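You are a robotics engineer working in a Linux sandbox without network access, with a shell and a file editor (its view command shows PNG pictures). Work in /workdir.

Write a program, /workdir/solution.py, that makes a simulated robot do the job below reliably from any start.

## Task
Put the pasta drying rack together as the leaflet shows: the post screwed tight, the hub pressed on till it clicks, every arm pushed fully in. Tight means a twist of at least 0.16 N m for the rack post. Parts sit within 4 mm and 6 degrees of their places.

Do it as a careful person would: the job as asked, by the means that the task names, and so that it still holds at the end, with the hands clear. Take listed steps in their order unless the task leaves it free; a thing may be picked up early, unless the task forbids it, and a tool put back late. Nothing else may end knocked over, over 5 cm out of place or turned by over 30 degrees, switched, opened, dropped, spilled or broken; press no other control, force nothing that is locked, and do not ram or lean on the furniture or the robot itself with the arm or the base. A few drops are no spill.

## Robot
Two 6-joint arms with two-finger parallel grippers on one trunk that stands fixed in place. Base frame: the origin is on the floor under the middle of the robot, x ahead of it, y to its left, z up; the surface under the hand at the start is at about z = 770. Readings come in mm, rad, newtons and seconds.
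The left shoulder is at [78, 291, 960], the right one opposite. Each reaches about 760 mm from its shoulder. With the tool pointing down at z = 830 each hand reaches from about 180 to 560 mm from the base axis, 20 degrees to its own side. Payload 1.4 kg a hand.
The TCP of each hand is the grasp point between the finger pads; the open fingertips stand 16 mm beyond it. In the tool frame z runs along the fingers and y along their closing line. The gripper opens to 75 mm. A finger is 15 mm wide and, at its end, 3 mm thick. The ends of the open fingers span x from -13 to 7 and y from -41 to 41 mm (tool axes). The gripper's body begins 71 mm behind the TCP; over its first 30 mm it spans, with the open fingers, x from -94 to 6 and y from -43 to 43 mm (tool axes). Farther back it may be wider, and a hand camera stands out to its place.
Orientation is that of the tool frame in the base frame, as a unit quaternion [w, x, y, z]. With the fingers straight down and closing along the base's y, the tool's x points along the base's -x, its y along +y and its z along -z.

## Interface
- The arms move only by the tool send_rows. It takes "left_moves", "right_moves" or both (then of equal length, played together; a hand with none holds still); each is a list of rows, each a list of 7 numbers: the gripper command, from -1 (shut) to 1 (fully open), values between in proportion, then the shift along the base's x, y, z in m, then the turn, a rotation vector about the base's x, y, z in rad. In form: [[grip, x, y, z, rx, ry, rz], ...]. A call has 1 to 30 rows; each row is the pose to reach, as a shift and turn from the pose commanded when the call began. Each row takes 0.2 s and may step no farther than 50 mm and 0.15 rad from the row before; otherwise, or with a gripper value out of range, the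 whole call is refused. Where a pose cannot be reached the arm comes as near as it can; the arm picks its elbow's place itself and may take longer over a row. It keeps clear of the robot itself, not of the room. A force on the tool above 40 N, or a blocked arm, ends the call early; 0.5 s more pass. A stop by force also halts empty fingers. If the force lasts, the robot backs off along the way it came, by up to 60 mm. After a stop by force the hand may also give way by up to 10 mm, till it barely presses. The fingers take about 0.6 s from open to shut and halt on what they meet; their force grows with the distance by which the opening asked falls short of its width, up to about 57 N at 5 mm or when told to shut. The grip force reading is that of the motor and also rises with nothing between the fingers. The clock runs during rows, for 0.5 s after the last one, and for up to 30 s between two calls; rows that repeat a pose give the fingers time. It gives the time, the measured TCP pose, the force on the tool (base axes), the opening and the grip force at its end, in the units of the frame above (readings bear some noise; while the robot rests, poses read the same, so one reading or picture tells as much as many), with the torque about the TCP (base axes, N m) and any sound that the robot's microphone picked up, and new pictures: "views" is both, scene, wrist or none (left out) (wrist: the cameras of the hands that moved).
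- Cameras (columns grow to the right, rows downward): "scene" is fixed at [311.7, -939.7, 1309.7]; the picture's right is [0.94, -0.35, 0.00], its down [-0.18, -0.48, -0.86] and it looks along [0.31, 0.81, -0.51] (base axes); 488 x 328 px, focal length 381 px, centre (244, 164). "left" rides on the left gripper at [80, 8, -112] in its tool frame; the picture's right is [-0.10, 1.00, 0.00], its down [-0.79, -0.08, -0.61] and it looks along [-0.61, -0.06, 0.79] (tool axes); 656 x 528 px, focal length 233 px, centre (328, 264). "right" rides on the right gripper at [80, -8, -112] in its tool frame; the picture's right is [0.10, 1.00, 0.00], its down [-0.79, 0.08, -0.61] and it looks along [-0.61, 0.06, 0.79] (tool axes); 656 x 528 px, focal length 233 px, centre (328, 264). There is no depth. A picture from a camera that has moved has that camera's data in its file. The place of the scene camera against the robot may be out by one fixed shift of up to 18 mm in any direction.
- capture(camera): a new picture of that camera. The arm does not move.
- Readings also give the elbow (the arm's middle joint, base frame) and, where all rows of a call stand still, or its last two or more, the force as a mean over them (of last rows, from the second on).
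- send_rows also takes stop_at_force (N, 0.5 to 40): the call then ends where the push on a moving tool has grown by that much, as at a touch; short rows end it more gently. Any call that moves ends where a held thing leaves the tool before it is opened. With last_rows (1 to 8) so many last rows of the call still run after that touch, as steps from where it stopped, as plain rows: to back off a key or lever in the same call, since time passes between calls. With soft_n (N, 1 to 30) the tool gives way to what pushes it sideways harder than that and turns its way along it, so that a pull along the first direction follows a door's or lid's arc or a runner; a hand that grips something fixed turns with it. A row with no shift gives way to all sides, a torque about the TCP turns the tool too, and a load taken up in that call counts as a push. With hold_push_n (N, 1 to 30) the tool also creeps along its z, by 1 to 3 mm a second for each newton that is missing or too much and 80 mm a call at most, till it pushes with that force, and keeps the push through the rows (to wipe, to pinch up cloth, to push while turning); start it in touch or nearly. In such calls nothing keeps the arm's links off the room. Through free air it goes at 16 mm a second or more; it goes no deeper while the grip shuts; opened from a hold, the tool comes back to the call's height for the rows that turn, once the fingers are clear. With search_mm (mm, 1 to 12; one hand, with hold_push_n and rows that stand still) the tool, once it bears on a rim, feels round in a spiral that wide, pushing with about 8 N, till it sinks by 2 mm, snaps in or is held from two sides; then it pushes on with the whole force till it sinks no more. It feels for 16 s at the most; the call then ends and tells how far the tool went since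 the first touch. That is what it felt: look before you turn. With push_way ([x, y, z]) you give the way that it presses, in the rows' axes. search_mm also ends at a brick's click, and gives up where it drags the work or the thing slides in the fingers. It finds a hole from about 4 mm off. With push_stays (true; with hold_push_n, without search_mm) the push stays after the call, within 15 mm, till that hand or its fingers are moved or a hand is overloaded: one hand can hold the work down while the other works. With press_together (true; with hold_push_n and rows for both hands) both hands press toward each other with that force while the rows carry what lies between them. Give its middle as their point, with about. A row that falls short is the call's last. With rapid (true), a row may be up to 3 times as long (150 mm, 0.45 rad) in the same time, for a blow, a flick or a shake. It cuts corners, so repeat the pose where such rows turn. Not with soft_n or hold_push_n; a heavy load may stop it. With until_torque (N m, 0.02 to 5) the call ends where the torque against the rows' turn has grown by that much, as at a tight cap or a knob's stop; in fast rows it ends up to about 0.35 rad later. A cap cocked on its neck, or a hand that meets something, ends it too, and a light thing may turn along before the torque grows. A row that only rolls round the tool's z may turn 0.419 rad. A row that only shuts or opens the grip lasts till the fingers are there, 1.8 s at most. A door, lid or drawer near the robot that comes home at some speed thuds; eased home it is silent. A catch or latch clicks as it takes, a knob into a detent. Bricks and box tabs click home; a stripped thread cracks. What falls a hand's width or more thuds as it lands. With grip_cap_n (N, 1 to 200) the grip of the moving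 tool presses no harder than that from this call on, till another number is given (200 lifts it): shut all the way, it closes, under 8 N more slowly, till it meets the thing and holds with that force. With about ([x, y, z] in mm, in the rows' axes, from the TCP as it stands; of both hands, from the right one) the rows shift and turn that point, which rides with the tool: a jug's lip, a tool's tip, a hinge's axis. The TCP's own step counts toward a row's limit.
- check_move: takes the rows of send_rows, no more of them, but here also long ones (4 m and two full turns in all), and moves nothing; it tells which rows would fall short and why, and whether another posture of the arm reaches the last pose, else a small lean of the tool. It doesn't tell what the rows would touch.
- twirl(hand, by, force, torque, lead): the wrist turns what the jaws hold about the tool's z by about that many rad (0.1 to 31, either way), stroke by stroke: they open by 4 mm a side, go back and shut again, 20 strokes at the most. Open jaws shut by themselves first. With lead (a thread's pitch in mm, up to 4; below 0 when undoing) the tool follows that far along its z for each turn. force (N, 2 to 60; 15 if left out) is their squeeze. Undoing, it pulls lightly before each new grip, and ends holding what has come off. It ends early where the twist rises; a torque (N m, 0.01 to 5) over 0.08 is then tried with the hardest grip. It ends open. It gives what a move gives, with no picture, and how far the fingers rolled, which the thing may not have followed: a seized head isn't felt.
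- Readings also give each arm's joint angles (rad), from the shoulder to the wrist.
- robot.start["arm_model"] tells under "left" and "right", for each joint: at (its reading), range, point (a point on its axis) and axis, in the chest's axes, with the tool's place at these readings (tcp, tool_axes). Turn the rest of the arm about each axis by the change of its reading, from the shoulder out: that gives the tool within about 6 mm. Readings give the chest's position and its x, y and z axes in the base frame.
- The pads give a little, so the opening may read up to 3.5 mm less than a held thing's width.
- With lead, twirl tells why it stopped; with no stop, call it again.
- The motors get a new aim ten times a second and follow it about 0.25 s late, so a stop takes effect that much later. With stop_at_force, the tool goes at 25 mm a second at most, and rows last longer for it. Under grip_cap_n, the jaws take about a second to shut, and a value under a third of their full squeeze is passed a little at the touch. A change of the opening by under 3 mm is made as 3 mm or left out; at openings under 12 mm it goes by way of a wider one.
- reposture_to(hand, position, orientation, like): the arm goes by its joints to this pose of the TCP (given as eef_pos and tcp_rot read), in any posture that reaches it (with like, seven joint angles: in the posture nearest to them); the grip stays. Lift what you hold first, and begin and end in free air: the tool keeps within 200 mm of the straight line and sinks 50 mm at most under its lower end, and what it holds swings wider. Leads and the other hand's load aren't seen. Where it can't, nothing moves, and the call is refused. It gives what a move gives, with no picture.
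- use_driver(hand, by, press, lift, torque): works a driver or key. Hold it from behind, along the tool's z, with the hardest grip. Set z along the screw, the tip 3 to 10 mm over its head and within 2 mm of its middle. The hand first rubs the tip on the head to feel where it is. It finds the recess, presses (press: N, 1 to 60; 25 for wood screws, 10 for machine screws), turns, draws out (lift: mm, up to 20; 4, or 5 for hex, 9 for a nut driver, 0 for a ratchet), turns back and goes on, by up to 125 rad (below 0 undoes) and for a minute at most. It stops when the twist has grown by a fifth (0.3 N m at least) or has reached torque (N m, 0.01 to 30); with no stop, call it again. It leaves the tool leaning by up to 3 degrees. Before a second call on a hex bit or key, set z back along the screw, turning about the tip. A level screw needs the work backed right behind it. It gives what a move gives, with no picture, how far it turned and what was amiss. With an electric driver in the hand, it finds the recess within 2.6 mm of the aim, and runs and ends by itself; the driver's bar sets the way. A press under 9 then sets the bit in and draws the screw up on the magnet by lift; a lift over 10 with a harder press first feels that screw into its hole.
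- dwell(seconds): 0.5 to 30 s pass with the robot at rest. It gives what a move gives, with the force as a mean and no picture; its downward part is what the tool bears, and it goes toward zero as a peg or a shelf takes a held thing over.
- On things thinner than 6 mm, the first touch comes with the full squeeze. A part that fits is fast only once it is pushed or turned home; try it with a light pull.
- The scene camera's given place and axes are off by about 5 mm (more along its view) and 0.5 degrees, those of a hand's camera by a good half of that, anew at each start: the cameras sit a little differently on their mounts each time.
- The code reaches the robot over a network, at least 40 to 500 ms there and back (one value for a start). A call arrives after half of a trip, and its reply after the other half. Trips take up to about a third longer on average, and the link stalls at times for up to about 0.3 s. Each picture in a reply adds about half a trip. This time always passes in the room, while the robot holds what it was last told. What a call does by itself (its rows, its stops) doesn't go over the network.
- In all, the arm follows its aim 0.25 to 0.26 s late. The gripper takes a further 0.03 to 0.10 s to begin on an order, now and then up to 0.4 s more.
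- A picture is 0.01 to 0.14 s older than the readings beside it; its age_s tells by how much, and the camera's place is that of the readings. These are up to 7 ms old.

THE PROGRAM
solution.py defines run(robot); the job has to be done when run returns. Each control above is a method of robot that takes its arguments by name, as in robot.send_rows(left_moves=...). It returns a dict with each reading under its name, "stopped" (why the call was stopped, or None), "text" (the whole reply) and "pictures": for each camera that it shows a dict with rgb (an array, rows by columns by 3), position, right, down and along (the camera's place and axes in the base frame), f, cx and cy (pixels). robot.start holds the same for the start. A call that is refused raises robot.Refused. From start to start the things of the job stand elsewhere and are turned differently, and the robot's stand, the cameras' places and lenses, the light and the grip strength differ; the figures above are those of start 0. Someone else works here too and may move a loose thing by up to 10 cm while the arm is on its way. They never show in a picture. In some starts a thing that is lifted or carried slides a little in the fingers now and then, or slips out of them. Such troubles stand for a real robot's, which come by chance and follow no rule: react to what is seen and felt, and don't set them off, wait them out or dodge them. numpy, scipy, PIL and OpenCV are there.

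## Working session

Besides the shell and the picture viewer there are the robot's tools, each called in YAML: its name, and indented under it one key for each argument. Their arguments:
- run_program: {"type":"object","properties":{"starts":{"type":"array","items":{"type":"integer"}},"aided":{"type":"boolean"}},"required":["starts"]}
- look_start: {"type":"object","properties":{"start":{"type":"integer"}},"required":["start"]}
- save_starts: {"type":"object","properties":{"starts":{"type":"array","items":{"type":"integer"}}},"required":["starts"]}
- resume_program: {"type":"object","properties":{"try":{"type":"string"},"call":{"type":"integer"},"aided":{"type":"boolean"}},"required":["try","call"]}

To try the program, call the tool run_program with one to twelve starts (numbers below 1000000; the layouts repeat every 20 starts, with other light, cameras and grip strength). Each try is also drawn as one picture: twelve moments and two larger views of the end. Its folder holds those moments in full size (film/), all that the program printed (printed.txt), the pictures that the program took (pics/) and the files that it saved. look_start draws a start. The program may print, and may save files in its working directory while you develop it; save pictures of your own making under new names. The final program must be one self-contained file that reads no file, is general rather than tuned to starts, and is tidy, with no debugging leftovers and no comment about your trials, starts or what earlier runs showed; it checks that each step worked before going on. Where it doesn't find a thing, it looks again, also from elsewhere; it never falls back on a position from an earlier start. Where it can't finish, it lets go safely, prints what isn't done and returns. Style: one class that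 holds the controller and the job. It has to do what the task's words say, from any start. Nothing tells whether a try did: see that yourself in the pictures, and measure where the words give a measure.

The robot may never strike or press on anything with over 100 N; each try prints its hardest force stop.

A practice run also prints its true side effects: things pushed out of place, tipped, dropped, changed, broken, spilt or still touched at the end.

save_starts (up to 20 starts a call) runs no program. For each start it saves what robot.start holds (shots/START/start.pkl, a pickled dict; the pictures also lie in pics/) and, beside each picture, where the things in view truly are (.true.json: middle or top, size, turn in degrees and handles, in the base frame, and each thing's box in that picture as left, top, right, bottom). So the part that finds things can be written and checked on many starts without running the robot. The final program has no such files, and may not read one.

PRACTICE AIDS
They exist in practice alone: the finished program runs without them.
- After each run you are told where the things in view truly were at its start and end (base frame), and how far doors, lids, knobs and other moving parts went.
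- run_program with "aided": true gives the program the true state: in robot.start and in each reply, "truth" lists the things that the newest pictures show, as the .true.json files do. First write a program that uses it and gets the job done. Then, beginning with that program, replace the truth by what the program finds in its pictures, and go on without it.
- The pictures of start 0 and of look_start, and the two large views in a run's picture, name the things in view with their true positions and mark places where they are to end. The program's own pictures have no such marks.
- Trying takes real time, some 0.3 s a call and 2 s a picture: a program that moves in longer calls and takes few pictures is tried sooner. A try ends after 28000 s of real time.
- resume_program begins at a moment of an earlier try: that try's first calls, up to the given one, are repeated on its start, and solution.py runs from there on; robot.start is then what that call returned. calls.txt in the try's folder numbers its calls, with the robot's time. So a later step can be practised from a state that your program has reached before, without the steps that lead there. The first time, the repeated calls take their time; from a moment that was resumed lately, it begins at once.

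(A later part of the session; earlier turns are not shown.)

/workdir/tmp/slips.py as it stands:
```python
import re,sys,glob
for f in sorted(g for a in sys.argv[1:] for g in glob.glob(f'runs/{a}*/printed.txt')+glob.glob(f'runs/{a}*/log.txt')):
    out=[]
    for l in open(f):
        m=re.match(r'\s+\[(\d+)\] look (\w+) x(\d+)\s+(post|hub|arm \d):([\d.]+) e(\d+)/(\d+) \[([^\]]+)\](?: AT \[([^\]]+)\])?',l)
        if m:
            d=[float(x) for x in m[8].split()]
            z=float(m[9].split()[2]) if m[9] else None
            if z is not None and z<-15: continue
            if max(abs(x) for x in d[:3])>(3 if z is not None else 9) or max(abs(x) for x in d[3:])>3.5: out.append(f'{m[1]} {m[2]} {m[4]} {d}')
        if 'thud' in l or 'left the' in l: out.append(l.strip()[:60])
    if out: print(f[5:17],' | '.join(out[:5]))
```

run_program:
  starts: [29,30,31,32,33,34,35,36,37,38,39,40]

```text
start 29: the program ran to its end; ended at 53 s after 23 calls; force stops 0; side effects: none; picture: runs/034_start29/film.png
truly, at the start (base frame, mm): rack arm middle [520.0, 109.0, 793.0], turned -90.0 degrees; rack arm middle [520.0, -391.0, 793.0], turned -90.0 degrees; rack arm middle [520.0, 154.0, 793.0], turned -90.0 degrees; rack arm middle [520.0, -436.0, 793.0], turned -90.0 degrees; rack arm middle [520.0, 199.0, 793.0], turned -90.0 degrees; rack arm middle [520.0, -481.0, 793.0], turned -90.0 degrees; rack arm middle [520.0, 244.0, 793.0], turned -90.0 degrees; rack arm middle [520.0, -526.0, 793.0], turned -90.0 degrees; rack post middle [553.0, -327.0, 801.0], turned -90.0 degrees; rack hub middle [510.0, 32.0, 806.0], turned -90.0 degrees; tea towel middle [514.0, 450.0, 771.0], its own corners [[719.0, 292.0, 771.0], [721.0, 593.0, 771.0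], [318.0, 602.0, 771.0], [316.0, 300.0, 771.0]], 100% lying open
truly, at the end (base frame, mm): rack arm middle [520.0, 109.0, 793.0], turned -90.0 degrees; rack arm middle [520.0, -391.0, 793.0], turned -90.0 degrees; rack arm middle [520.0, 154.0, 793.0], turned -90.0 degrees; rack arm middle [520.0, -436.0, 793.0], turned -90.0 degrees; rack arm middle [520.0, 199.0, 793.0], turned -90.0 degrees; rack arm middle [520.0, -481.0, 793.0], turned -90.0 degrees; rack arm middle [520.0, 244.0, 793.0], turned -90.0 degrees; rack arm middle [520.0, -526.0, 793.0], turned -90.0 degrees; rack post middle [553.0, -327.0, 801.0], turned -90.0 degrees; rack hub middle [510.0, 32.0, 806.0], turned -90.0 degrees; tea towel middle [514.0, 450.0, 771.0], its own corners [[719.0, 292.0, 771.0], [721.0, 593.0, 771.0], [318.0, 602.0, 771.0], [316.0, 300.0, 771.0]], 100% lying open; green work board middle [570.0, -140.0, 783.0], turned -90.0 degrees
Setback: the foot has not been found.
Setback: 1.0053333333333332 is not a number from -1 to 1.
Setback: 1.0053333333333332 is not a number from -1 to 1.
Setback: 1.0053333333333332 is not a number from -1 to 1.
Setback: 1.0053333333333332 is not a number from -1 to 1.
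Setback: 1.0053333333333332 is not a number from -1 to 1.
Setback: 1.0053333333333332 is not a number from -1 to 1.
Setback: 1.0053333333333332 is not a number from -1 to 1.
Not fitted: post, hub, arm 1, arm 2, arm 3, arm 4, arm 5, arm 6, arm 7, arm 8.

start 30: the program ran to its end; ended at 1137 s after 557 calls; force stops 0; side effects: none; picture: runs/034_start30/film.png
truly, at the start (base frame, mm): rack arm middle [520.0, 109.0, 793.0], turned -90.0 degrees; rack arm middle [520.0, -391.0, 793.0], turned -90.0 degrees; rack arm middle [520.0, 154.0, 793.0], turned -90.0 degrees; rack arm middle [520.0, -436.0, 793.0], turned -90.0 degrees; rack arm middle [520.0, 199.0, 793.0], turned -90.0 degrees; rack arm middle [520.0, -481.0, 793.0], turned -90.0 degrees; rack arm middle [520.0, 244.0, 793.0], turned -90.0 degrees; rack arm middle [520.0, -526.0, 793.0], turned -90.0 degrees; rack post middle [553.0, -327.0, 801.0], turned -90.0 degrees; rack hub middle [510.0, 32.0, 806.0], turned -90.0 degrees; tea towel middle [514.0, 450.0, 771.0], its own corners [[719.0, 292.0, 771.0], [722.0, 593.0, 771.0], [319.0, 602.0, 771.0], [316.0, 300.0, 771.0]], 100% lying open
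truly, at the end (base frame, mm): rack arm middle [479.0, -153.0, 1010.0], turned 0.0 degrees; rack arm middle [548.0, -124.0, 1010.0], turned 46.0 degrees; rack arm middle [576.0, -58.0, 1010.0], turned 90.0 degrees; rack arm middle [548.0, 11.0, 1010.0], turned 136.0 degrees; rack arm middle [481.0, 40.0, 1010.0], turned -180.0 degrees; rack arm middle [412.0, 12.0, 1010.0], turned -134.0 degrees; rack arm middle [384.0, -56.0, 1010.0], turned -89.0 degrees; rack arm middle [411.0, -124.0, 1010.0], turned -44.0 degrees; rack post middle [480.0, -56.0, 907.0], turned 100.0 degrees; rack hub middle [480.0, -56.0, 1027.0], turned 134.0 degrees; tea towel middle [514.0, 450.0, 771.0], its own corners [[719.0, 292.0, 771.0], [722.0, 593.0, 771.0], [319.0, 602.0, 771.0], [316.0, 300.0, 771.0]], 100% lying open; green work board middle [570.0, -140.0, 783.0], turned -90.0 degrees; pasta rack foot middle [480.0, -56.0, 796.0], turned 76.0 degrees
truly, parts that move: tomato ketchup bottle flip lid turns from 0 (shut) to 150 (open) degrees: -0 at the start, -0 to -0 on the way, -0 at the end
Setback: the hub is not seen where it should be.
The rack is put together.

start 31: the program ran to its end; ended at 1350 s after 598 calls; force stops 0; side effects: none; picture: runs/034_start31/film.png
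truly, at the start (base frame, mm): rack arm middle [520.0, 109.0, 793.0], turned -90.0 degrees; rack arm middle [520.0, -391.0, 793.0], turned -90.0 degrees; rack arm middle [520.0, 154.0, 793.0], turned -90.0 degrees; rack arm middle [520.0, -436.0, 793.0], turned -90.0 degrees; rack arm middle [520.0, 199.0, 793.0], turned -90.0 degrees; rack arm middle [520.0, -481.0, 793.0], turned -90.0 degrees; rack arm middle [520.0, 244.0, 793.0], turned -90.0 degrees; rack arm middle [520.0, -526.0, 793.0], turned -90.0 degrees; rack post middle [553.0, -327.0, 801.0], turned -90.0 degrees; rack hub middle [510.0, 32.0, 806.0], turned -90.0 degrees; tea towel middle [514.0, 450.0, 771.0], its own corners [[719.0, 292.0, 771.0], [721.0, 593.0, 771.0], [318.0, 602.0, 771.0], [316.0, 300.0, 771.0]], 100% lying open
truly, at the end (base frame, mm): rack arm middle [478.0, -154.0, 1010.0], turned 0.0 degrees; rack arm middle [547.0, -126.0, 1010.0], turned 45.0 degrees; rack arm middle [576.0, -60.0, 1010.0], turned 89.0 degrees; rack arm middle [548.0, 9.0, 1010.0], turned 136.0 degrees; rack arm middle [481.0, 38.0, 1010.0], turned -180.0 degrees; rack arm middle [413.0, 11.0, 1010.0], turned -134.0 degrees; rack arm middle [384.0, -57.0, 1010.0], turned -89.0 degrees; rack arm middle [410.0, -124.0, 1010.0], turned -45.0 degrees; rack post middle [480.0, -58.0, 907.0], turned 76.0 degrees; rack hub middle [480.0, -58.0, 1027.0], turned 133.0 degrees; tea towel middle [514.0, 450.0, 771.0], its own corners [[719.0, 292.0, 771.0], [721.0, 593.0, 771.0], [318.0, 602.0, 771.0], [316.0, 300.0, 771.0]], 100% lying open; green work board middle [569.0, -139.0, 783.0], turned -90.0 degrees; pasta rack foot middle [480.0, -58.0, 796.0], turned 49.0 degrees
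Setback: the post has not gone onto the stud.
Setback: the post has not gone onto the stud.
The rack is put together.

start 32: the program ran to its end; ended at 1231 s after 583 calls; force stops 0; side effects: none; picture: runs/034_start32/film.png
truly, at the start (base frame, mm): rack arm middle [520.0, 109.0, 793.0], turned -90.0 degrees; rack arm middle [520.0, -391.0, 793.0], turned -90.0 degrees; rack arm middle [520.0, 154.0, 793.0], turned -90.0 degrees; rack arm middle [520.0, -436.0, 793.0], turned -90.0 degrees; rack arm middle [520.0, 199.0, 793.0], turned -90.0 degrees; rack arm middle [520.0, -481.0, 793.0], turned -90.0 degrees; rack arm middle [520.0, 244.0, 793.0], turned -90.0 degrees; rack arm middle [520.0, -526.0, 793.0], turned -90.0 degrees; rack post middle [553.0, -327.0, 801.0], turned -90.0 degrees; rack hub middle [510.0, 32.0, 806.0], turned -90.0 degrees; tea towel middle [514.0, 450.0, 771.0], its own corners [[719.0, 292.0, 771.0], [722.0, 593.0, 771.0], [319.0, 602.0, 771.0], [316.0, 300.0, 771.0]], 100% lying open
truly, at the end (base frame, mm): rack arm middle [466.0, -147.0, 1010.0], turned -4.0 degrees; rack arm middle [537.0, -125.0, 1010.0], turned 42.0 degrees; rack arm middle [570.0, -60.0, 1010.0], turned 85.0 degrees; rack arm middle [548.0, 10.0, 1010.0], turned 131.0 degrees; rack arm middle [485.0, 45.0, 1010.0], turned 175.0 degrees; rack arm middle [413.0, 22.0, 1010.0], turned -139.0 degrees; rack arm middle [379.0, -42.0, 1010.0], turned -95.0 degrees; rack arm middle [401.0, -113.0, 1010.0], turned -49.0 degrees; rack post middle [475.0, -51.0, 907.0], turned -91.0 degrees; rack hub middle [475.0, -51.0, 1027.0], turned 129.0 degrees; tea towel middle [514.0, 450.0, 771.0], its own corners [[719.0, 292.0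, 771.0], [722.0, 593.0, 771.0], [319.0, 602.0, 771.0], [316.0, 300.0, 771.0]], 100% lying open; green work board middle [569.0, -139.0, 783.0], turned -90.0 degrees; pasta rack foot middle [475.0, -51.0, 796.0], turned -117.0 degrees
truly, parts that move: tomato ketchup bottle flip lid turns from 0 (shut) to 150 (open) degrees: -0 at the start, -0 to -0 on the way, -0 at the end
Setback: the foot has not been found.
The rack is put together.

start 33: the program ran to its end; ended at 1173 s after 550 calls; force stops 0; side effects: none; picture: runs/034_start33/film.png
truly, at the start (base frame, mm): rack arm middle [520.0, 109.0, 793.0], turned -90.0 degrees; rack arm middle [520.0, -391.0, 793.0], turned -90.0 degrees; rack arm middle [520.0, 154.0, 793.0], turned -90.0 degrees; rack arm middle [520.0, -436.0, 793.0], turned -90.0 degrees; rack arm middle [520.0, 199.0, 793.0], turned -90.0 degrees; rack arm middle [520.0, -481.0, 793.0], turned -90.0 degrees; rack arm middle [520.0, 244.0, 793.0], turned -90.0 degrees; rack arm middle [520.0, -526.0, 793.0], turned -90.0 degrees; rack post middle [553.0, -327.0, 801.0], turned -90.0 degrees; rack hub middle [510.0, 32.0, 806.0], turned -90.0 degrees; tea towel middle [514.0, 450.0, 771.0], its own corners [[719.0, 292.0, 771.0], [722.0, 593.0, 771.0], [319.0, 602.0, 771.0], [316.0, 300.0, 771.0]], 100% lying open
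truly, at the end (base frame, mm): rack arm middle [467.0, -160.0, 1010.0], turned -8.0 degrees; rack arm middle [539.0, -142.0, 1010.0], turned 37.0 degrees; rack arm middle [577.0, -81.0, 1010.0], turned 81.0 degrees; rack arm middle [561.0, -9.0, 1010.0], turned 127.0 degrees; rack arm middle [498.0, 30.0, 1010.0], turned 172.0 degrees; rack arm middle [427.0, 13.0, 1010.0], turned -143.0 degrees; rack arm middle [388.0, -49.0, 1010.0], turned -98.0 degrees; rack arm middle [405.0, -121.0, 1010.0], turned -53.0 degrees; rack post middle [483.0, -65.0, 907.0], turned -173.0 degrees; rack hub middle [483.0, -65.0, 1027.0], turned 170.0 degrees; tea towel middle [514.0, 450.0, 771.0], its own corners [[719.0, 292.0, 771.0], [722.0, 593.0, 771.0], [319.0, 602.0, 771.0], [316.0, 300.0, 771.0]], 100% lying open; green work board middle [569.0, -140.0, 783.0], turned -90.0 degrees; pasta rack foot middle [483.0, -65.0, 796.0], turned 164.0 degrees
truly, parts that move: tomato ketchup bottle flip lid turns from 0 (shut) to 150 (open) degrees: -0 at the start, -0 to -0 on the way, -0 at the end
The rack is put together.

start 34: the program ran to its end; ended at 1138 s after 534 calls; force stops 0; side effects: none; picture: runs/034_start34/film.png
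truly, at the start (base frame, mm): rack arm middle [520.0, 109.0, 793.0], turned -90.0 degrees; rack arm middle [520.0, -391.0, 793.0], turned -90.0 degrees; rack arm middle [520.0, 154.0, 793.0], turned -90.0 degrees; rack arm middle [520.0, -436.0, 793.0], turned -90.0 degrees; rack arm middle [520.0, 199.0, 793.0], turned -90.0 degrees; rack arm middle [520.0, -481.0, 793.0], turned -90.0 degrees; rack arm middle [520.0, 244.0, 793.0], turned -90.0 degrees; rack arm middle [520.0, -526.0, 793.0], turned -90.0 degrees; rack post middle [553.0, -327.0, 801.0], turned -90.0 degrees; rack hub middle [510.0, 32.0, 806.0], turned -90.0 degrees; tea towel middle [514.0, 450.0, 771.0], its own corners [[719.0, 292.0, 771.0], [722.0, 593.0, 771.0], [319.0, 602.0, 771.0], [316.0, 300.0, 771.0]], 100% lying open
truly, at the end (base frame, mm): rack arm middle [481.0, -156.0, 1010.0], turned 1.0 degrees; rack arm middle [549.0, -126.0, 1010.0], turned 47.0 degrees; rack arm middle [576.0, -60.0, 1010.0], turned 91.0 degrees; rack arm middle [548.0, 9.0, 1010.0], turned 136.0 degrees; rack arm middle [480.0, 37.0, 1010.0], turned -179.0 degrees; rack arm middle [412.0, 8.0, 1010.0], turned -134.0 degrees; rack arm middle [384.0, -60.0, 1010.0], turned -89.0 degrees; rack arm middle [412.0, -128.0, 1010.0], turned -44.0 degrees; rack post middle [480.0, -59.0, 907.0], turned -130.0 degrees; rack hub middle [480.0, -59.0, 1027.0], turned 135.0 degrees; tea towel middle [514.0, 450.0, 771.0], its own corners [[719.0, 292.0, 771.0], [722.0, 593.0, 771.0], [319.0, 602.0, 771.0], [316.0, 300.0, 771.0]], 100% lying open; green work board middle [570.0, -140.0, 783.0], turned -90.0 degrees; pasta rack foot middle [480.0, -59.0, 796.0], turned -153.0 degrees
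The rack is put together.

start 35: the program ran to its end; ended at 890 s after 410 calls; force stops 0; side effects: none; picture: runs/034_start35/film.png
truly, at the start (base frame, mm): rack arm middle [520.0, 109.0, 793.0], turned -90.0 degrees; rack arm middle [520.0, -391.0, 793.0], turned -90.0 degrees; rack arm middle [520.0, 154.0, 793.0], turned -90.0 degrees; rack arm middle [520.0, -436.0, 793.0], turned -90.0 degrees; rack arm middle [520.0, 199.0, 793.0], turned -90.0 degrees; rack arm middle [520.0, -481.0, 793.0], turned -90.0 degrees; rack arm middle [520.0, 244.0, 793.0], turned -90.0 degrees; rack arm middle [520.0, -526.0, 793.0], turned -90.0 degrees; rack post middle [553.0, -327.0, 801.0], turned -90.0 degrees; rack hub middle [510.0, 32.0, 806.0], turned -90.0 degrees; tea towel middle [514.0, 450.0, 771.0], its own corners [[719.0, 292.0, 771.0], [722.0, 593.0, 771.0], [319.0, 602.0, 771.0], [316.0, 300.0, 771.0]], 100% lying open
truly, at the end (base frame, mm): rack arm middle [465.0, -150.0, 1010.0], turned -5.0 degrees; rack arm middle [485.0, 41.0, 1010.0], turned 176.0 degrees; rack arm middle [520.0, 154.0, 793.0], turned -90.0 degrees; rack arm middle [380.0, -46.0, 1010.0], turned -95.0 degrees; rack arm middle [520.0, 199.0, 793.0], turned -90.0 degrees; rack arm middle [402.0, -116.0, 1010.0], turned -50.0 degrees; rack arm middle [571.0, -65.0, 1010.0], turned 85.0 degrees; rack arm middle [520.0, -526.0, 793.0], turned -90.0 degrees; rack post middle [476.0, -55.0, 907.0], turned -20.0 degrees; rack hub middle [476.0, -55.0, 1027.0], turned 129.0 degrees; tea towel middle [514.0, 450.0, 771.0], its own corners [[719.0, 292.0, 771.0], [722.0, 593.0, 771.0], [319.0, 602.0, 771.0], [316.0, 300.0, 771.0]], 100% lying open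; green work board middle [570.0, -140.0, 783.0], turned -90.0 degrees; pasta rack foot middle [476.0, -55.0, 796.0], turned -43.0 degrees
truly, parts that move: pepper mill top turns from 0 (shut) to 360 (open) degrees: -0 at the start, -0 to -0 on the way, -0 at the end
Setback: no hand can take a loose arm as it lies.
Setback: no hand can take a loose arm as it lies.
Setback: no hand can take a loose arm as it lies.
Setback: no hand can take a loose arm as it lies.
Setback: no hand can take a loose arm as it lies.
Setback: no hand can take a loose arm as it lies.
Setback: no hand can take a loose arm as it lies.
Setback: no hand can take a loose arm as it lies.
Not fitted: arm 1, arm 5, arm 8.

start 36: the program ran to its end; ended at 1130 s after 536 calls; force stops 0; side effects: none; picture: runs/034_start36/film.png
truly, at the start (base frame, mm): rack arm middle [520.0, 109.0, 793.0], turned -90.0 degrees; rack arm middle [520.0, -391.0, 793.0], turned -90.0 degrees; rack arm middle [520.0, 154.0, 793.0], turned -90.0 degrees; rack arm middle [520.0, -436.0, 793.0], turned -90.0 degrees; rack arm middle [520.0, 199.0, 793.0], turned -90.0 degrees; rack arm middle [520.0, -481.0, 793.0], turned -90.0 degrees; rack arm middle [520.0, 244.0, 793.0], turned -90.0 degrees; rack arm middle [520.0, -526.0, 793.0], turned -90.0 degrees; rack post middle [553.0, -327.0, 801.0], turned -90.0 degrees; rack hub middle [510.0, 32.0, 806.0], turned -90.0 degrees; tea towel middle [514.0, 450.0, 771.0], its own corners [[719.0, 292.0, 771.0], [722.0, 593.0, 771.0], [319.0, 602.0, 771.0], [316.0, 300.0, 771.0]], 100% lying open
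truly, at the end (base frame, mm): rack arm middle [469.0, -156.0, 1010.0], turned -3.0 degrees; rack arm middle [539.0, -133.0, 1010.0], turned 42.0 degrees; rack arm middle [572.0, -68.0, 1010.0], turned 87.0 degrees; rack arm middle [549.0, 2.0, 1010.0], turned 132.0 degrees; rack arm middle [484.0, 35.0, 1010.0], turned 176.0 degrees; rack arm middle [414.0, 13.0, 1010.0], turned -138.0 degrees; rack arm middle [381.0, -53.0, 1010.0], turned -93.0 degrees; rack arm middle [403.0, -123.0, 1010.0], turned -48.0 degrees; rack post middle [476.0, -60.0, 907.0], turned 135.0 degrees; rack hub middle [476.0, -60.0, 1027.0], turned 130.0 degrees; tea towel middle [514.0, 450.0, 771.0], its own corners [[719.0, 292.0, 771.0], [722.0, 593.0, 771.0], [319.0, 602.0, 771.0], [316.0, 300.0, 771.0]], 100% lying open; green work board middle [570.0, -140.0, 783.0], turned -90.0 degrees; pasta rack foot middle [476.0, -60.0, 796.0], turned 112.0 degrees
truly, parts that move: pepper mill top turns from 0 (shut) to 360 (open) degrees: 0 at the start, 0 to 0 on the way, 0 at the end
The rack is put together.

start 37: the program ran to its end; ended at 1163 s after 557 calls; force stops 0; side effects: none; picture: runs/034_start37/film.png
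truly, at the start (base frame, mm): rack arm middle [520.0, 109.0, 793.0], turned -90.0 degrees; rack arm middle [520.0, -391.0, 793.0], turned -90.0 degrees; rack arm middle [520.0, 154.0, 793.0], turned -90.0 degrees; rack arm middle [520.0, -436.0, 793.0], turned -90.0 degrees; rack arm middle [520.0, 199.0, 793.0], turned -90.0 degrees; rack arm middle [520.0, -481.0, 793.0], turned -90.0 degrees; rack arm middle [520.0, 244.0, 793.0], turned -90.0 degrees; rack arm middle [520.0, -526.0, 793.0], turned -90.0 degrees; rack post middle [553.0, -327.0, 801.0], turned -90.0 degrees; rack hub middle [510.0, 32.0, 806.0], turned -90.0 degrees; tea towel middle [514.0, 450.0, 771.0], its own corners [[719.0, 292.0, 771.0], [722.0, 593.0, 771.0], [319.0, 602.0, 771.0], [316.0, 300.0, 771.0]], 100% lying open
truly, at the end (base frame, mm): rack arm middle [472.0, -151.0, 1010.0], turned -2.0 degrees; rack arm middle [541.0, -126.0, 1010.0], turned 43.0 degrees; rack arm middle [573.0, -61.0, 1010.0], turned 88.0 degrees; rack arm middle [548.0, 9.0, 1010.0], turned 133.0 degrees; rack arm middle [482.0, 42.0, 1010.0], turned 177.0 degrees; rack arm middle [412.0, 16.0, 1010.0], turned -137.0 degrees; rack arm middle [381.0, -51.0, 1010.0], turned -91.0 degrees; rack arm middle [405.0, -120.0, 1010.0], turned -47.0 degrees; rack post middle [477.0, -55.0, 907.0], turned 102.0 degrees; rack hub middle [477.0, -55.0, 1027.0], turned 131.0 degrees; tea towel middle [514.0, 450.0, 771.0], its own corners [[719.0, 292.0, 771.0], [722.0, 593.0, 771.0], [319.0, 602.0, 771.0], [316.0, 300.0, 771.0]], 100% lying open; green work board middle [570.0, -139.0, 783.0], turned -90.0 degrees; pasta rack foot middle [477.0, -55.0, 796.0], turned 79.0 degrees
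truly, parts that move: pepper mill top turns from 0 (shut) to 360 (open) degrees: -0 at the start, -0 to -0 on the way, -0 at the end
!  [42] t=98.2 send_rows stopped in row 2 (right hand): the arm was blocked ['stopped in row 2 (right hand): the arm was blocked; the commanded pose is now the measur
The rack is put together.

start 38: the program ran to its end; ended at 1390 s after 584 calls; force stops 0; side effects: none; picture: runs/034_start38/film.png
truly, at the start (base frame, mm): rack arm middle [520.0, 109.0, 793.0], turned -90.0 degrees; rack arm middle [520.0, -391.0, 793.0], turned -90.0 degrees; rack arm middle [520.0, 154.0, 793.0], turned -90.0 degrees; rack arm middle [520.0, -436.0, 793.0], turned -90.0 degrees; rack arm middle [520.0, 199.0, 793.0], turned -90.0 degrees; rack arm middle [520.0, -481.0, 793.0], turned -90.0 degrees; rack arm middle [520.0, 244.0, 793.0], turned -90.0 degrees; rack arm middle [520.0, -526.0, 793.0], turned -90.0 degrees; rack post middle [553.0, -327.0, 801.0], turned -90.0 degrees; rack hub middle [510.0, 32.0, 806.0], turned -90.0 degrees; tea towel middle [514.0, 450.0, 771.0], its own corners [[719.0, 292.0, 771.0], [722.0, 593.0, 771.0], [319.0, 602.0, 771.0], [316.0, 300.0, 771.0]], 100% lying open
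truly, at the end (base frame, mm): rack arm middle [463.0, -149.0, 1010.0], turned -7.0 degrees; rack arm middle [535.0, -131.0, 1010.0], turned 38.0 degrees; rack arm middle [572.0, -68.0, 1010.0], turned 83.0 degrees; rack arm middle [554.0, 3.0, 1010.0], turned 128.0 degrees; rack arm middle [491.0, 41.0, 1010.0], turned 173.0 degrees; rack arm middle [420.0, 23.0, 1010.0], turned -142.0 degrees; rack arm middle [382.0, -40.0, 1010.0], turned -98.0 degrees; rack arm middle [400.0, -112.0, 1010.0], turned -52.0 degrees; rack post middle [477.0, -54.0, 907.0], turned -9.0 degrees; rack hub middle [477.0, -54.0, 1027.0], turned 170.0 degrees; tea towel middle [514.0, 450.0, 771.0], its own corners [[719.0, 292.0, 771.0], [722.0, 593.0, 771.0], [319.0, 602.0, 771.0], [316.0, 300.0, 771.0]], 100% lying open; green work board middle [569.0, -140.0, 783.0], turned -90.0 degrees; pasta rack foot middle [477.0, -54.0, 796.0], turned -32.0 degrees
Setback: the hub is not seen where it should be.
The rack is put together.

start 39: the program ran to its end; ended at 1086 s after 553 calls; force stops 0; side effects: none; picture: runs/034_start39/film.png
truly, at the start (base frame, mm): rack arm middle [520.0, 109.0, 793.0], turned -90.0 degrees; rack arm middle [520.0, -391.0, 793.0], turned -90.0 degrees; rack arm middle [520.0, 154.0, 793.0], turned -90.0 degrees; rack arm middle [520.0, -436.0, 793.0], turned -90.0 degrees; rack arm middle [520.0, 199.0, 793.0], turned -90.0 degrees; rack arm middle [520.0, -481.0, 793.0], turned -90.0 degrees; rack arm middle [520.0, 244.0, 793.0], turned -90.0 degrees; rack arm middle [520.0, -526.0, 793.0], turned -90.0 degrees; rack post middle [553.0, -327.0, 801.0], turned -90.0 degrees; rack hub middle [510.0, 32.0, 806.0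], turned -90.0 degrees; tea towel middle [514.0, 450.0, 771.0], its own corners [[719.0, 292.0, 771.0], [721.0, 593.0, 771.0], [318.0, 602.0, 771.0], [316.0, 300.0, 771.0]], 100% lying open
truly, at the end (base frame, mm): rack arm middle [465.0, -150.0, 1010.0], turned -8.0 degrees; rack arm middle [537.0, -132.0, 1010.0], turned 38.0 degrees; rack arm middle [575.0, -70.0, 1010.0], turned 82.0 degrees; rack arm middle [557.0, 2.0, 1010.0], turned 128.0 degrees; rack arm middle [495.0, 40.0, 1010.0], turned 172.0 degrees; rack arm middle [423.0, 22.0, 1010.0], turned -143.0 degrees; rack arm middle [385.0, -42.0, 1010.0], turned -97.0 degrees; rack arm middle [403.0, -112.0, 1010.0], turned -52.0 degrees; rack post middle [480.0, -55.0, 907.0], turned 36.0 degrees; rack hub middle [480.0, -55.0, 1027.0], turned -9.0 degrees; tea towel middle [514.0, 450.0, 771.0], its own corners [[719.0, 292.0, 771.0], [721.0, 593.0, 771.0], [318.0, 602.0, 771.0], [316.0, 300.0, 771.0]], 100% lying open; green work board middle [570.0, -139.0, 783.0], turned -90.0 degrees; pasta rack foot middle [480.0, -55.0, 796.0], turned 12.0 degrees
truly, parts that move: tomato ketchup bottle flip lid turns from 0 (shut) to 150 (open) degrees: -0 at the start, -0 to -0 on the way, -0 at the end
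The rack is put together.

start 40: the program ran to its end; ended at 1586 s after 747 calls; force stops 0; side effects: none; picture: runs/034_start40/film.png
truly, at the start (base frame, mm): rack arm middle [520.0, 109.0, 793.0], turned -90.0 degrees; rack arm middle [520.0, -391.0, 793.0], turned -90.0 degrees; rack arm middle [520.0, 154.0, 793.0], turned -90.0 degrees; rack arm middle [520.0, -436.0, 793.0], turned -90.0 degrees; rack arm middle [520.0, 199.0, 793.0], turned -90.0 degrees; rack arm middle [520.0, -481.0, 793.0], turned -90.0 degrees; rack arm middle [520.0, 244.0, 793.0], turned -90.0 degrees; rack arm middle [520.0, -526.0, 793.0], turned -90.0 degrees; rack post middle [553.0, -327.0, 801.0], turned -90.0 degrees; rack hub middle [510.0, 32.0, 806.0], turned -90.0 degrees; tea towel middle [514.0, 450.0, 771.0], its own corners [[719.0, 292.0, 771.0], [722.0, 593.0, 771.0], [319.0, 602.0, 771.0], [316.0, 300.0, 771.0]], 100% lying open
truly, at the end (base frame, mm): rack arm middle [480.0, -160.0, 1010.0], turned -2.0 degrees; rack arm middle [550.0, -135.0, 1010.0], turned 43.0 degrees; rack arm middle [582.0, -70.0, 1010.0], turned 88.0 degrees; rack arm middle [557.0, 0.0, 1010.0], turned 133.0 degrees; rack arm middle [492.0, 32.0, 1010.0], turned 177.0 degrees; rack arm middle [423.0, 9.0, 1010.0], turned -139.0 degrees; rack arm middle [390.0, -58.0, 1010.0], turned -92.0 degrees; rack arm middle [412.0, -124.0, 1010.0], turned -50.0 degrees; rack post middle [486.0, -64.0, 907.0], turned -80.0 degrees; rack hub middle [486.0, -64.0, 1027.0], turned 130.0 degrees; tea towel middle [514.0, 450.0, 771.0], its own corners [[719.0, 292.0, 771.0], [722.0, 593.0, 771.0], [319.0, 602.0, 771.0], [316.0, 300.0, 771.0]], 100% lying open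; green work board middle [570.0, -140.0, 783.0], turned -90.0 degrees; pasta rack foot middle [486.0, -64.0, 796.0], turned -103.0 degrees
truly, parts that move: pepper mill top turns from 0 (shut) to 360 (open) degrees: -0 at the start, -0 to -0 on the way, -0 at the end
Setback: the arm 7 is not fully in.
Setback: the arm 8 is not fully in.
Setback: the arm 8 is not fully in.
Setback: the arm 8 is not fully in.
Setback: the arm 8 is not fully in.
Setback: the arm 8 is not fully in.
Setback: the arm 8 is not fully in.
Setback: the arm 8 is not fully in.
Not fitted: arm 8.
```

```bash
cd /workdir; python3 tmp/slips.py 034; echo; head -4 runs/034_start29/log.txt | cut -c1-250; head -4 runs/034_start32/log.txt| cut -c1-250; head -3 runs/034_start35/log.txt | cut -c1-250; echo 31; sed -n '/== stand_post/,/== screw/p' runs/034_start31/log.txt | grep -v land | cut -c1-175 | tail -n +4; echo 37; sed -n '/== stand_post/,/== screw/p' runs/034_start37/log.txt | tail -9 | cut -c1-175
```

```text
034_start30/ 522 r arm 8 [-4.1, -4.5, 10.2, 0.5, 0.3, 0.0]
034_start32/ 54 lr post [0.3, 0.8, -26.5, 0.0, 2.5, 0.0]

== survey call 0 t 0.0 rack None
level 779.5 offsets [array([0.03, 0.05, 0.05, 3.89, -1.45, -0.82]), array([-0.07, 0.21, 0.13, -5.61, -0.08, -1.2])]
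f:lost p:547,-325,801 h:510,32,799 a:520,199,794 a:520,154,794 a:520,243,793 a:520,109,793 a:517,-388,795 a:518,-432,795 a:519,-524,789 a:517,-475,796
== stand_post call 16 t 37.6 rack None
== survey call 0 t 0.0 rack None
level 778.6 offsets [array([0.13, 0.08, 0.05, -0.65, 1.58, 0.74]), array([0.03, 0.13, 0.16, 1.52, 0.34, -1.07])]
f:lost p:549,-326,798 h:510,32,798 a:520,-391,790 a:520,198,792 a:520,243,792 a:520,154,792 a:520,109,792 a:519,-435,794 a:518,-479,795 a:521,-528,788
== stand_post call 16 t 34.2 rack None
== survey call 0 t 0.0 rack None
level 780.8 offsets [array([0.21, 0.05, -0.16, 3.16, 1.08, 2.98]), array([-0.21, 0.05, 0.06, 4.56, -0.37, -3.25])]
f:640,-141,791 p:551,-327,801 h:513,32,800 a:522,153,795 a:521,-391,795 a:523,109,795 a:520,-435,796 a:523,198,795 a:523,243,795 a:522,-483,789 a:526,178,793
31
  [25] look r x1  post:0.90 e11/11 [0 0.1 -0.2 0.1 -0.4 0] slack [0.0] 
  [28] look lr x1  post:0.86 e19/19 [0.6 0 0 0 0.4 0] AT [-0.9 -3.5 28.8] tilt [1.1 -0.2] foot:0.86 e114/116 [-1.3 0.6 0 0 0 0] slack [0.1, 0.1] 
  [31] look lr x1  post:0.75 e18/20 [-0.1 0 0 0.1 -0.7 0] AT [0.2 -1.5 6.4] tilt [-0.8 0] foot:0.85 e158/172 [0.4 0.3 0 0 0 0] slack [0.1, 0.3] 
  [36] push 1:1.6 2:2.1 3:2.9 4:3.7
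  [40] push 3:3.1 5:4.0 7:5.4 9:6.8
  [42] look lr x1  post:0.73 e19/20 [-0.2 0 0 0.2 -0.8 0] AT [-0.6 0.3 -1.8] tilt [-0.8 0.4] foot:0.88 e179/187 [0.8 -0.1 0 0 0 0] slack [0.1, 0.4] 
    ['stand_post:1313'] call 42
Setback: the post has not gone onto the stud.
== stand_post call 44 t 112.9 rack [639.1 -139.37 780.35]
  [47] look lr x1  post:0.83 e20/20 [0 0 0 -0.3 1.4 0] AT [-1.7 -2.3 28] tilt [1.9 0.3] foot:0.85 e126/131 [-1 -0.2 0 0 0 0] slack [0.2, 0.2] 
  [50] look lr x1  post:0.78 e15/21 [0 0 0 0 -0.1 0] AT [0.4 1.1 6.6] tilt [-0.3 -0.2] foot:0.79 e160/184 [0.1 0 0 0 0 0] slack [0.2, 0.3] 
  [54] push 1:2.4 2:2.9 3:3.6
  [58] push 3:3.6 5:4.9 7:6.4 9:8.0
  [60] look lr x1  post:0.76 e20/21 [0.2 0 0 0.1 -0.2 0] AT [0.3 0.7 -3] tilt [0 0.4] foot:0.87 e187/200 [-0.4 -0.3 0 0 0 0] slack [0.3, 0.6] 
    ['stand_post:1313'] call 60
Setback: the post has not gone onto the stud.
== stand_post call 66 t 167.1 rack [638.22 -140.4 780.35]
  [68] look r x1  post:0.93 e28/30 [-0.5 1 -1.3 -0.1 0.2 0] slack [0.1] 
  [70] look r x1  post:0.94 e11/11 [0 0.2 -0.2 0 0 0] slack [0.1] 
  [75] look r x1  post:0.89 e11/11 [-0.3 0 0 0.1 -0.3 0] AT [-263.1 -61.8 20.1] tilt [49.6 -28.7] slack [0.0] 
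  [78] look lr x1  post:0.85 e20/20 [0.7 0.1 0 -0.1 0.5 0] AT [-2.5 -3.5 28.2] tilt [1.2 -0.1] foot:0.87 e131/134 [0.3 0.4 0 0 0 0] slack [0.3, 0.3] 
  [81] look lr x1  post:0.80 e21/21 [0.1 0 0 0 -0.1 0] AT [-0.2 2.8 4.7] tilt [0.3 -0.6] foot:0.78 e169/196 [0.1 0 0 0 0 0] slack [0.2, 0.3] 
  [86] push 1:1.6 2:2.2 3:2.7 4:3.3
  [90] look lr x1  post:0.79 e20/21 [0.2 0 0 0 -0.1 0] AT [0 1.5 5.6] tilt [0 -0.1] foot:0.83 e171/193 [0.2 0 0 0 0 0] slack [0.3, 0.4] 
  [94] push 1:2.2 2:3.4 3:4.1
  [97] push 3:4.2 5:5.3 7:12.9
  [99] look lr x1  post:0.87 e20/21 [0.3 0.1 -0.1 0 -0.8 0] AT [-0.3 0.1 -9.9] tilt [0.2 0] foot:0.92 e199/205 [-0.3 -0.1 0 0 0 0] slack [0.3, 0.6] 
== screw_post call 100 t 238.4 rack [638.25 -139.94 780.35]
37
  [31] land r [-0.6 -0.9 -3.1]
  [32] land r [-0.4 -0.3 0.4]
  [33] look lr x1  post:0.91 e19/19 [0.1 0 0 0 0 0] AT [0.3 -1.7 5.7] tilt [0.1 -0.2] foot:0.84 e137/151 [-0.3 0.2 0 0 0 0] slack [0.3, 0.3] 
  [34] land r [0.5 0.1 2.1]
  [38] push 1:0.7 2:3.0 3:3.5 4:3.9
!  [42] t=98.2 send_rows stopped in row 2 (right hand): the arm was blocked ['stopped in row 2 (right hand): the arm was blocked; the commanded pose is now the measur
  [43] push 3:3.5 5:4.2 7:5.1
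  [45] look lr x1  post:0.89 e19/19 [0.1 0.1 -0.1 -0.1 -1 0] AT [0.6 0 -9.9] tilt [-0.4 -0.3] foot:0.85 e165/184 [0 0.2 0 0 0 0] slack [0.3, 0.2] 
== screw_post call 46 t 102.3 rack [638.88 -139.61 780.12]
```

```bash
cd /workdir; grep -B7 -A3 "not fully" runs/034_start40/log.txt | grep -E "push|look lr|Setback" | cut -c1-190 | head -24; OMP_NUM_THREADS=1 python3 sv.py 034
```

```text
  [482] look lr x1  arm 7:0.90 e14/14 [-0.1 0.1 -0.2 0.1 0.1 0] AT [-0.6 0.3 4.5] tilt [-0.1 0] foot:0.80 e120/122 [-0.1 0 0 0 0 0] slack [1.2, 0.5] 
  [487] push 3:2.3 6:2.9 8.5:3.2 10:3.8
  [491] push 10:9.0 10:16.4 10:22.7 11:23.2
  [495] look lr x25  arm 7:0.83 e9/19 [3.6 0.2 1.9 -0.7 2.1 0] AT [0 0.8 -19.1] tilt [2.8 1.1] foot:0.85 e97/97 [-2.3 2.3 0 0 0 -0.7] slack [1.0, 0.6] 
    ['fit_arm:1442', 'push_arm:1453'] call 495
Setback: the arm 7 is not fully in.
== push_arm_again call 500 t 1078.9 rack [480.61 -68.49 780.11]
  [556] look lr x1  arm 8:0.91 e20/20 [-0.4 -0.1 1.1 -0.1 -0.1 0] AT [-2.6 0.6 5.5] tilt [0 -0.4] foot:0.77 e114/121 [0.6 0.1 0 0 0 0.3] slack [0.4, 0.4] 
  [560] push 3:0.0 6:1.7 8.5:5.4
  [564] push 10:12.0 10:19.6 10:20.7 11:21.1
  [568] look lr x1  arm 8:0.89 e13/18 [3.5 0.1 0.2 0.1 1.7 0] AT [0 -0.1 -19] tilt [2.1 0.2] foot:0.78 e114/119 [-0.5 -1.9 0 0 0 -0.1] slack [0.4, 0.3] 
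    ['fit_arm:1442', 'push_arm:1453'] call 568
Setback: the arm 8 is not fully in.
== push_arm_again call 572 t 1224.1 rack [486.49 -62.25 780.11]
  [593] push 10:21.6 10:21.7 10:21.7 11:21.6
  [597] look lr x26  arm 8:0.91 e12/18 [2.5 -4.2 0.8 2.1 1.8 0] AT [0.1 -0.1 -18.9] tilt [2.1 -1.8] foot:0.79 e112/117 [-0.1 -1.6 0 0 0 2] slack [0.4, 0.3] 
    ['push_arm_again:1462', 'push_arm:1453'] call 597
Setback: the arm 8 is not fully in.
== push_arm_again call 601 t 1283.5 rack [486.26 -62.43 780.11]
  [622] push 10:20.3 10:20.4 10:20.4 11:20.5
  [626] look lr x26  arm 8:0.87 e11/18 [2.6 -4.1 1.8 1.4 2.1 0] AT [0.5 1.4 -16.6] tilt [2.4 -1.6] foot:0.75 e111/117 [-2.7 -0.8 0 0 0 1.1] slack [0.4, 0.4] 
    ['push_arm_again:1462', 'push_arm:1453'] call 626
Setback: the arm 8 is not fully in.
== push_arm_again call 630 t 1345.9 rack [483.67 -61.54 780.11]
034_start29 n=9 n=10 lvl 779.5 err -1 3 0 1 1 1 1 4 5 5 8 | f 0.52/0.24 p 0.88/0.48 h 0.85/0.33 a 0.92/0.69 sl 0.2 cpu 14
034_start30 n=11 n=11 lvl 780.1 err 2 1 2 1 1 2 1 2 2 6 10 | f 0.74/0.00 p 0.92/0.52 h 0.84/0.07 a 0.92/0.72 sl 0.3 cpu 12
034_start31 n=11 n=11 lvl 780.3 err 2 1 2 3 2 2 2 2 4 2 7 | f 0.79/0.00 p 0.92/0.62 h 0.85/0.31 a 0.91/0.74 sl 0.3 cpu 13
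034_start32 n=10 n=10 lvl 778.6 err -1 3 1 2 1 1 1 1 2 4 6 | f 0.56/0.22 p 0.89/0.55 h 0.78/0.19 a 0.91/0.69 sl 0.2 cpu 12
034_start33 n=11 n=11 lvl 780.4 err 2 1 1 5 1 1 1 4 1 7 5 | f 0.79/0.00 p 0.85/0.47 h 0.85/0.10 a 0.90/0.68 sl 0.2 cpu 11
034_start34 n=11 n=11 lvl 779.9 err 2 1 2 1 1 2 1 2 2 6 11 | f 0.76/0.25 p 0.91/0.54 h 0.85/0.12 a 0.92/0.61 sl 0.3 cpu 11
034_start35 n=11 n=11 lvl 780.8 err 3 1 3 3 3 3 4 4 4 5 22 | f 0.73/0.74 p 0.90/0.43 h 0.81/0.00 a 0.91/0.82 sl 0.3 cpu 11
034_start36 n=11 n=11 lvl 779.6 err 3 2 3 2 3 2 2 2 3 8 11 | f 0.48/0.75 p 0.93/0.63 h 0.86/0.26 a 0.92/0.67 sl 0.3 cpu 12
034_start37 n=11 n=11 lvl 780.1 err 2 1 2 2 2 3 1 1 1 7 10 | f 0.89/0.18 p 0.92/0.50 h 0.84/0.21 a 0.92/0.66 sl 0.4 cpu 12
034_start38 n=11 n=11 lvl 780.7 err 2 1 2 1 1 1 1 2 1 4 1 | f 0.73/0.24 p 0.89/0.45 h 0.86/0.10 a 0.92/0.70 sl 0.2 cpu 11
034_start39 n=11 n=11 lvl 780.8 err 2 2 2 3 3 2 2 7 3 3 2 | f 0.90/0.16 p 0.90/0.82 h 0.84/0.27 a 0.92/0.58 sl 0.4 cpu 12
034_start40 n=10 n=11 lvl 780.1 err 1 2 2 2 2 2 3 2 2 3 2 | f 0.63/0.21 p 0.89/0.46 h 0.80/0.32 a 0.92/0.60 sl 0.4 cpu 12
```

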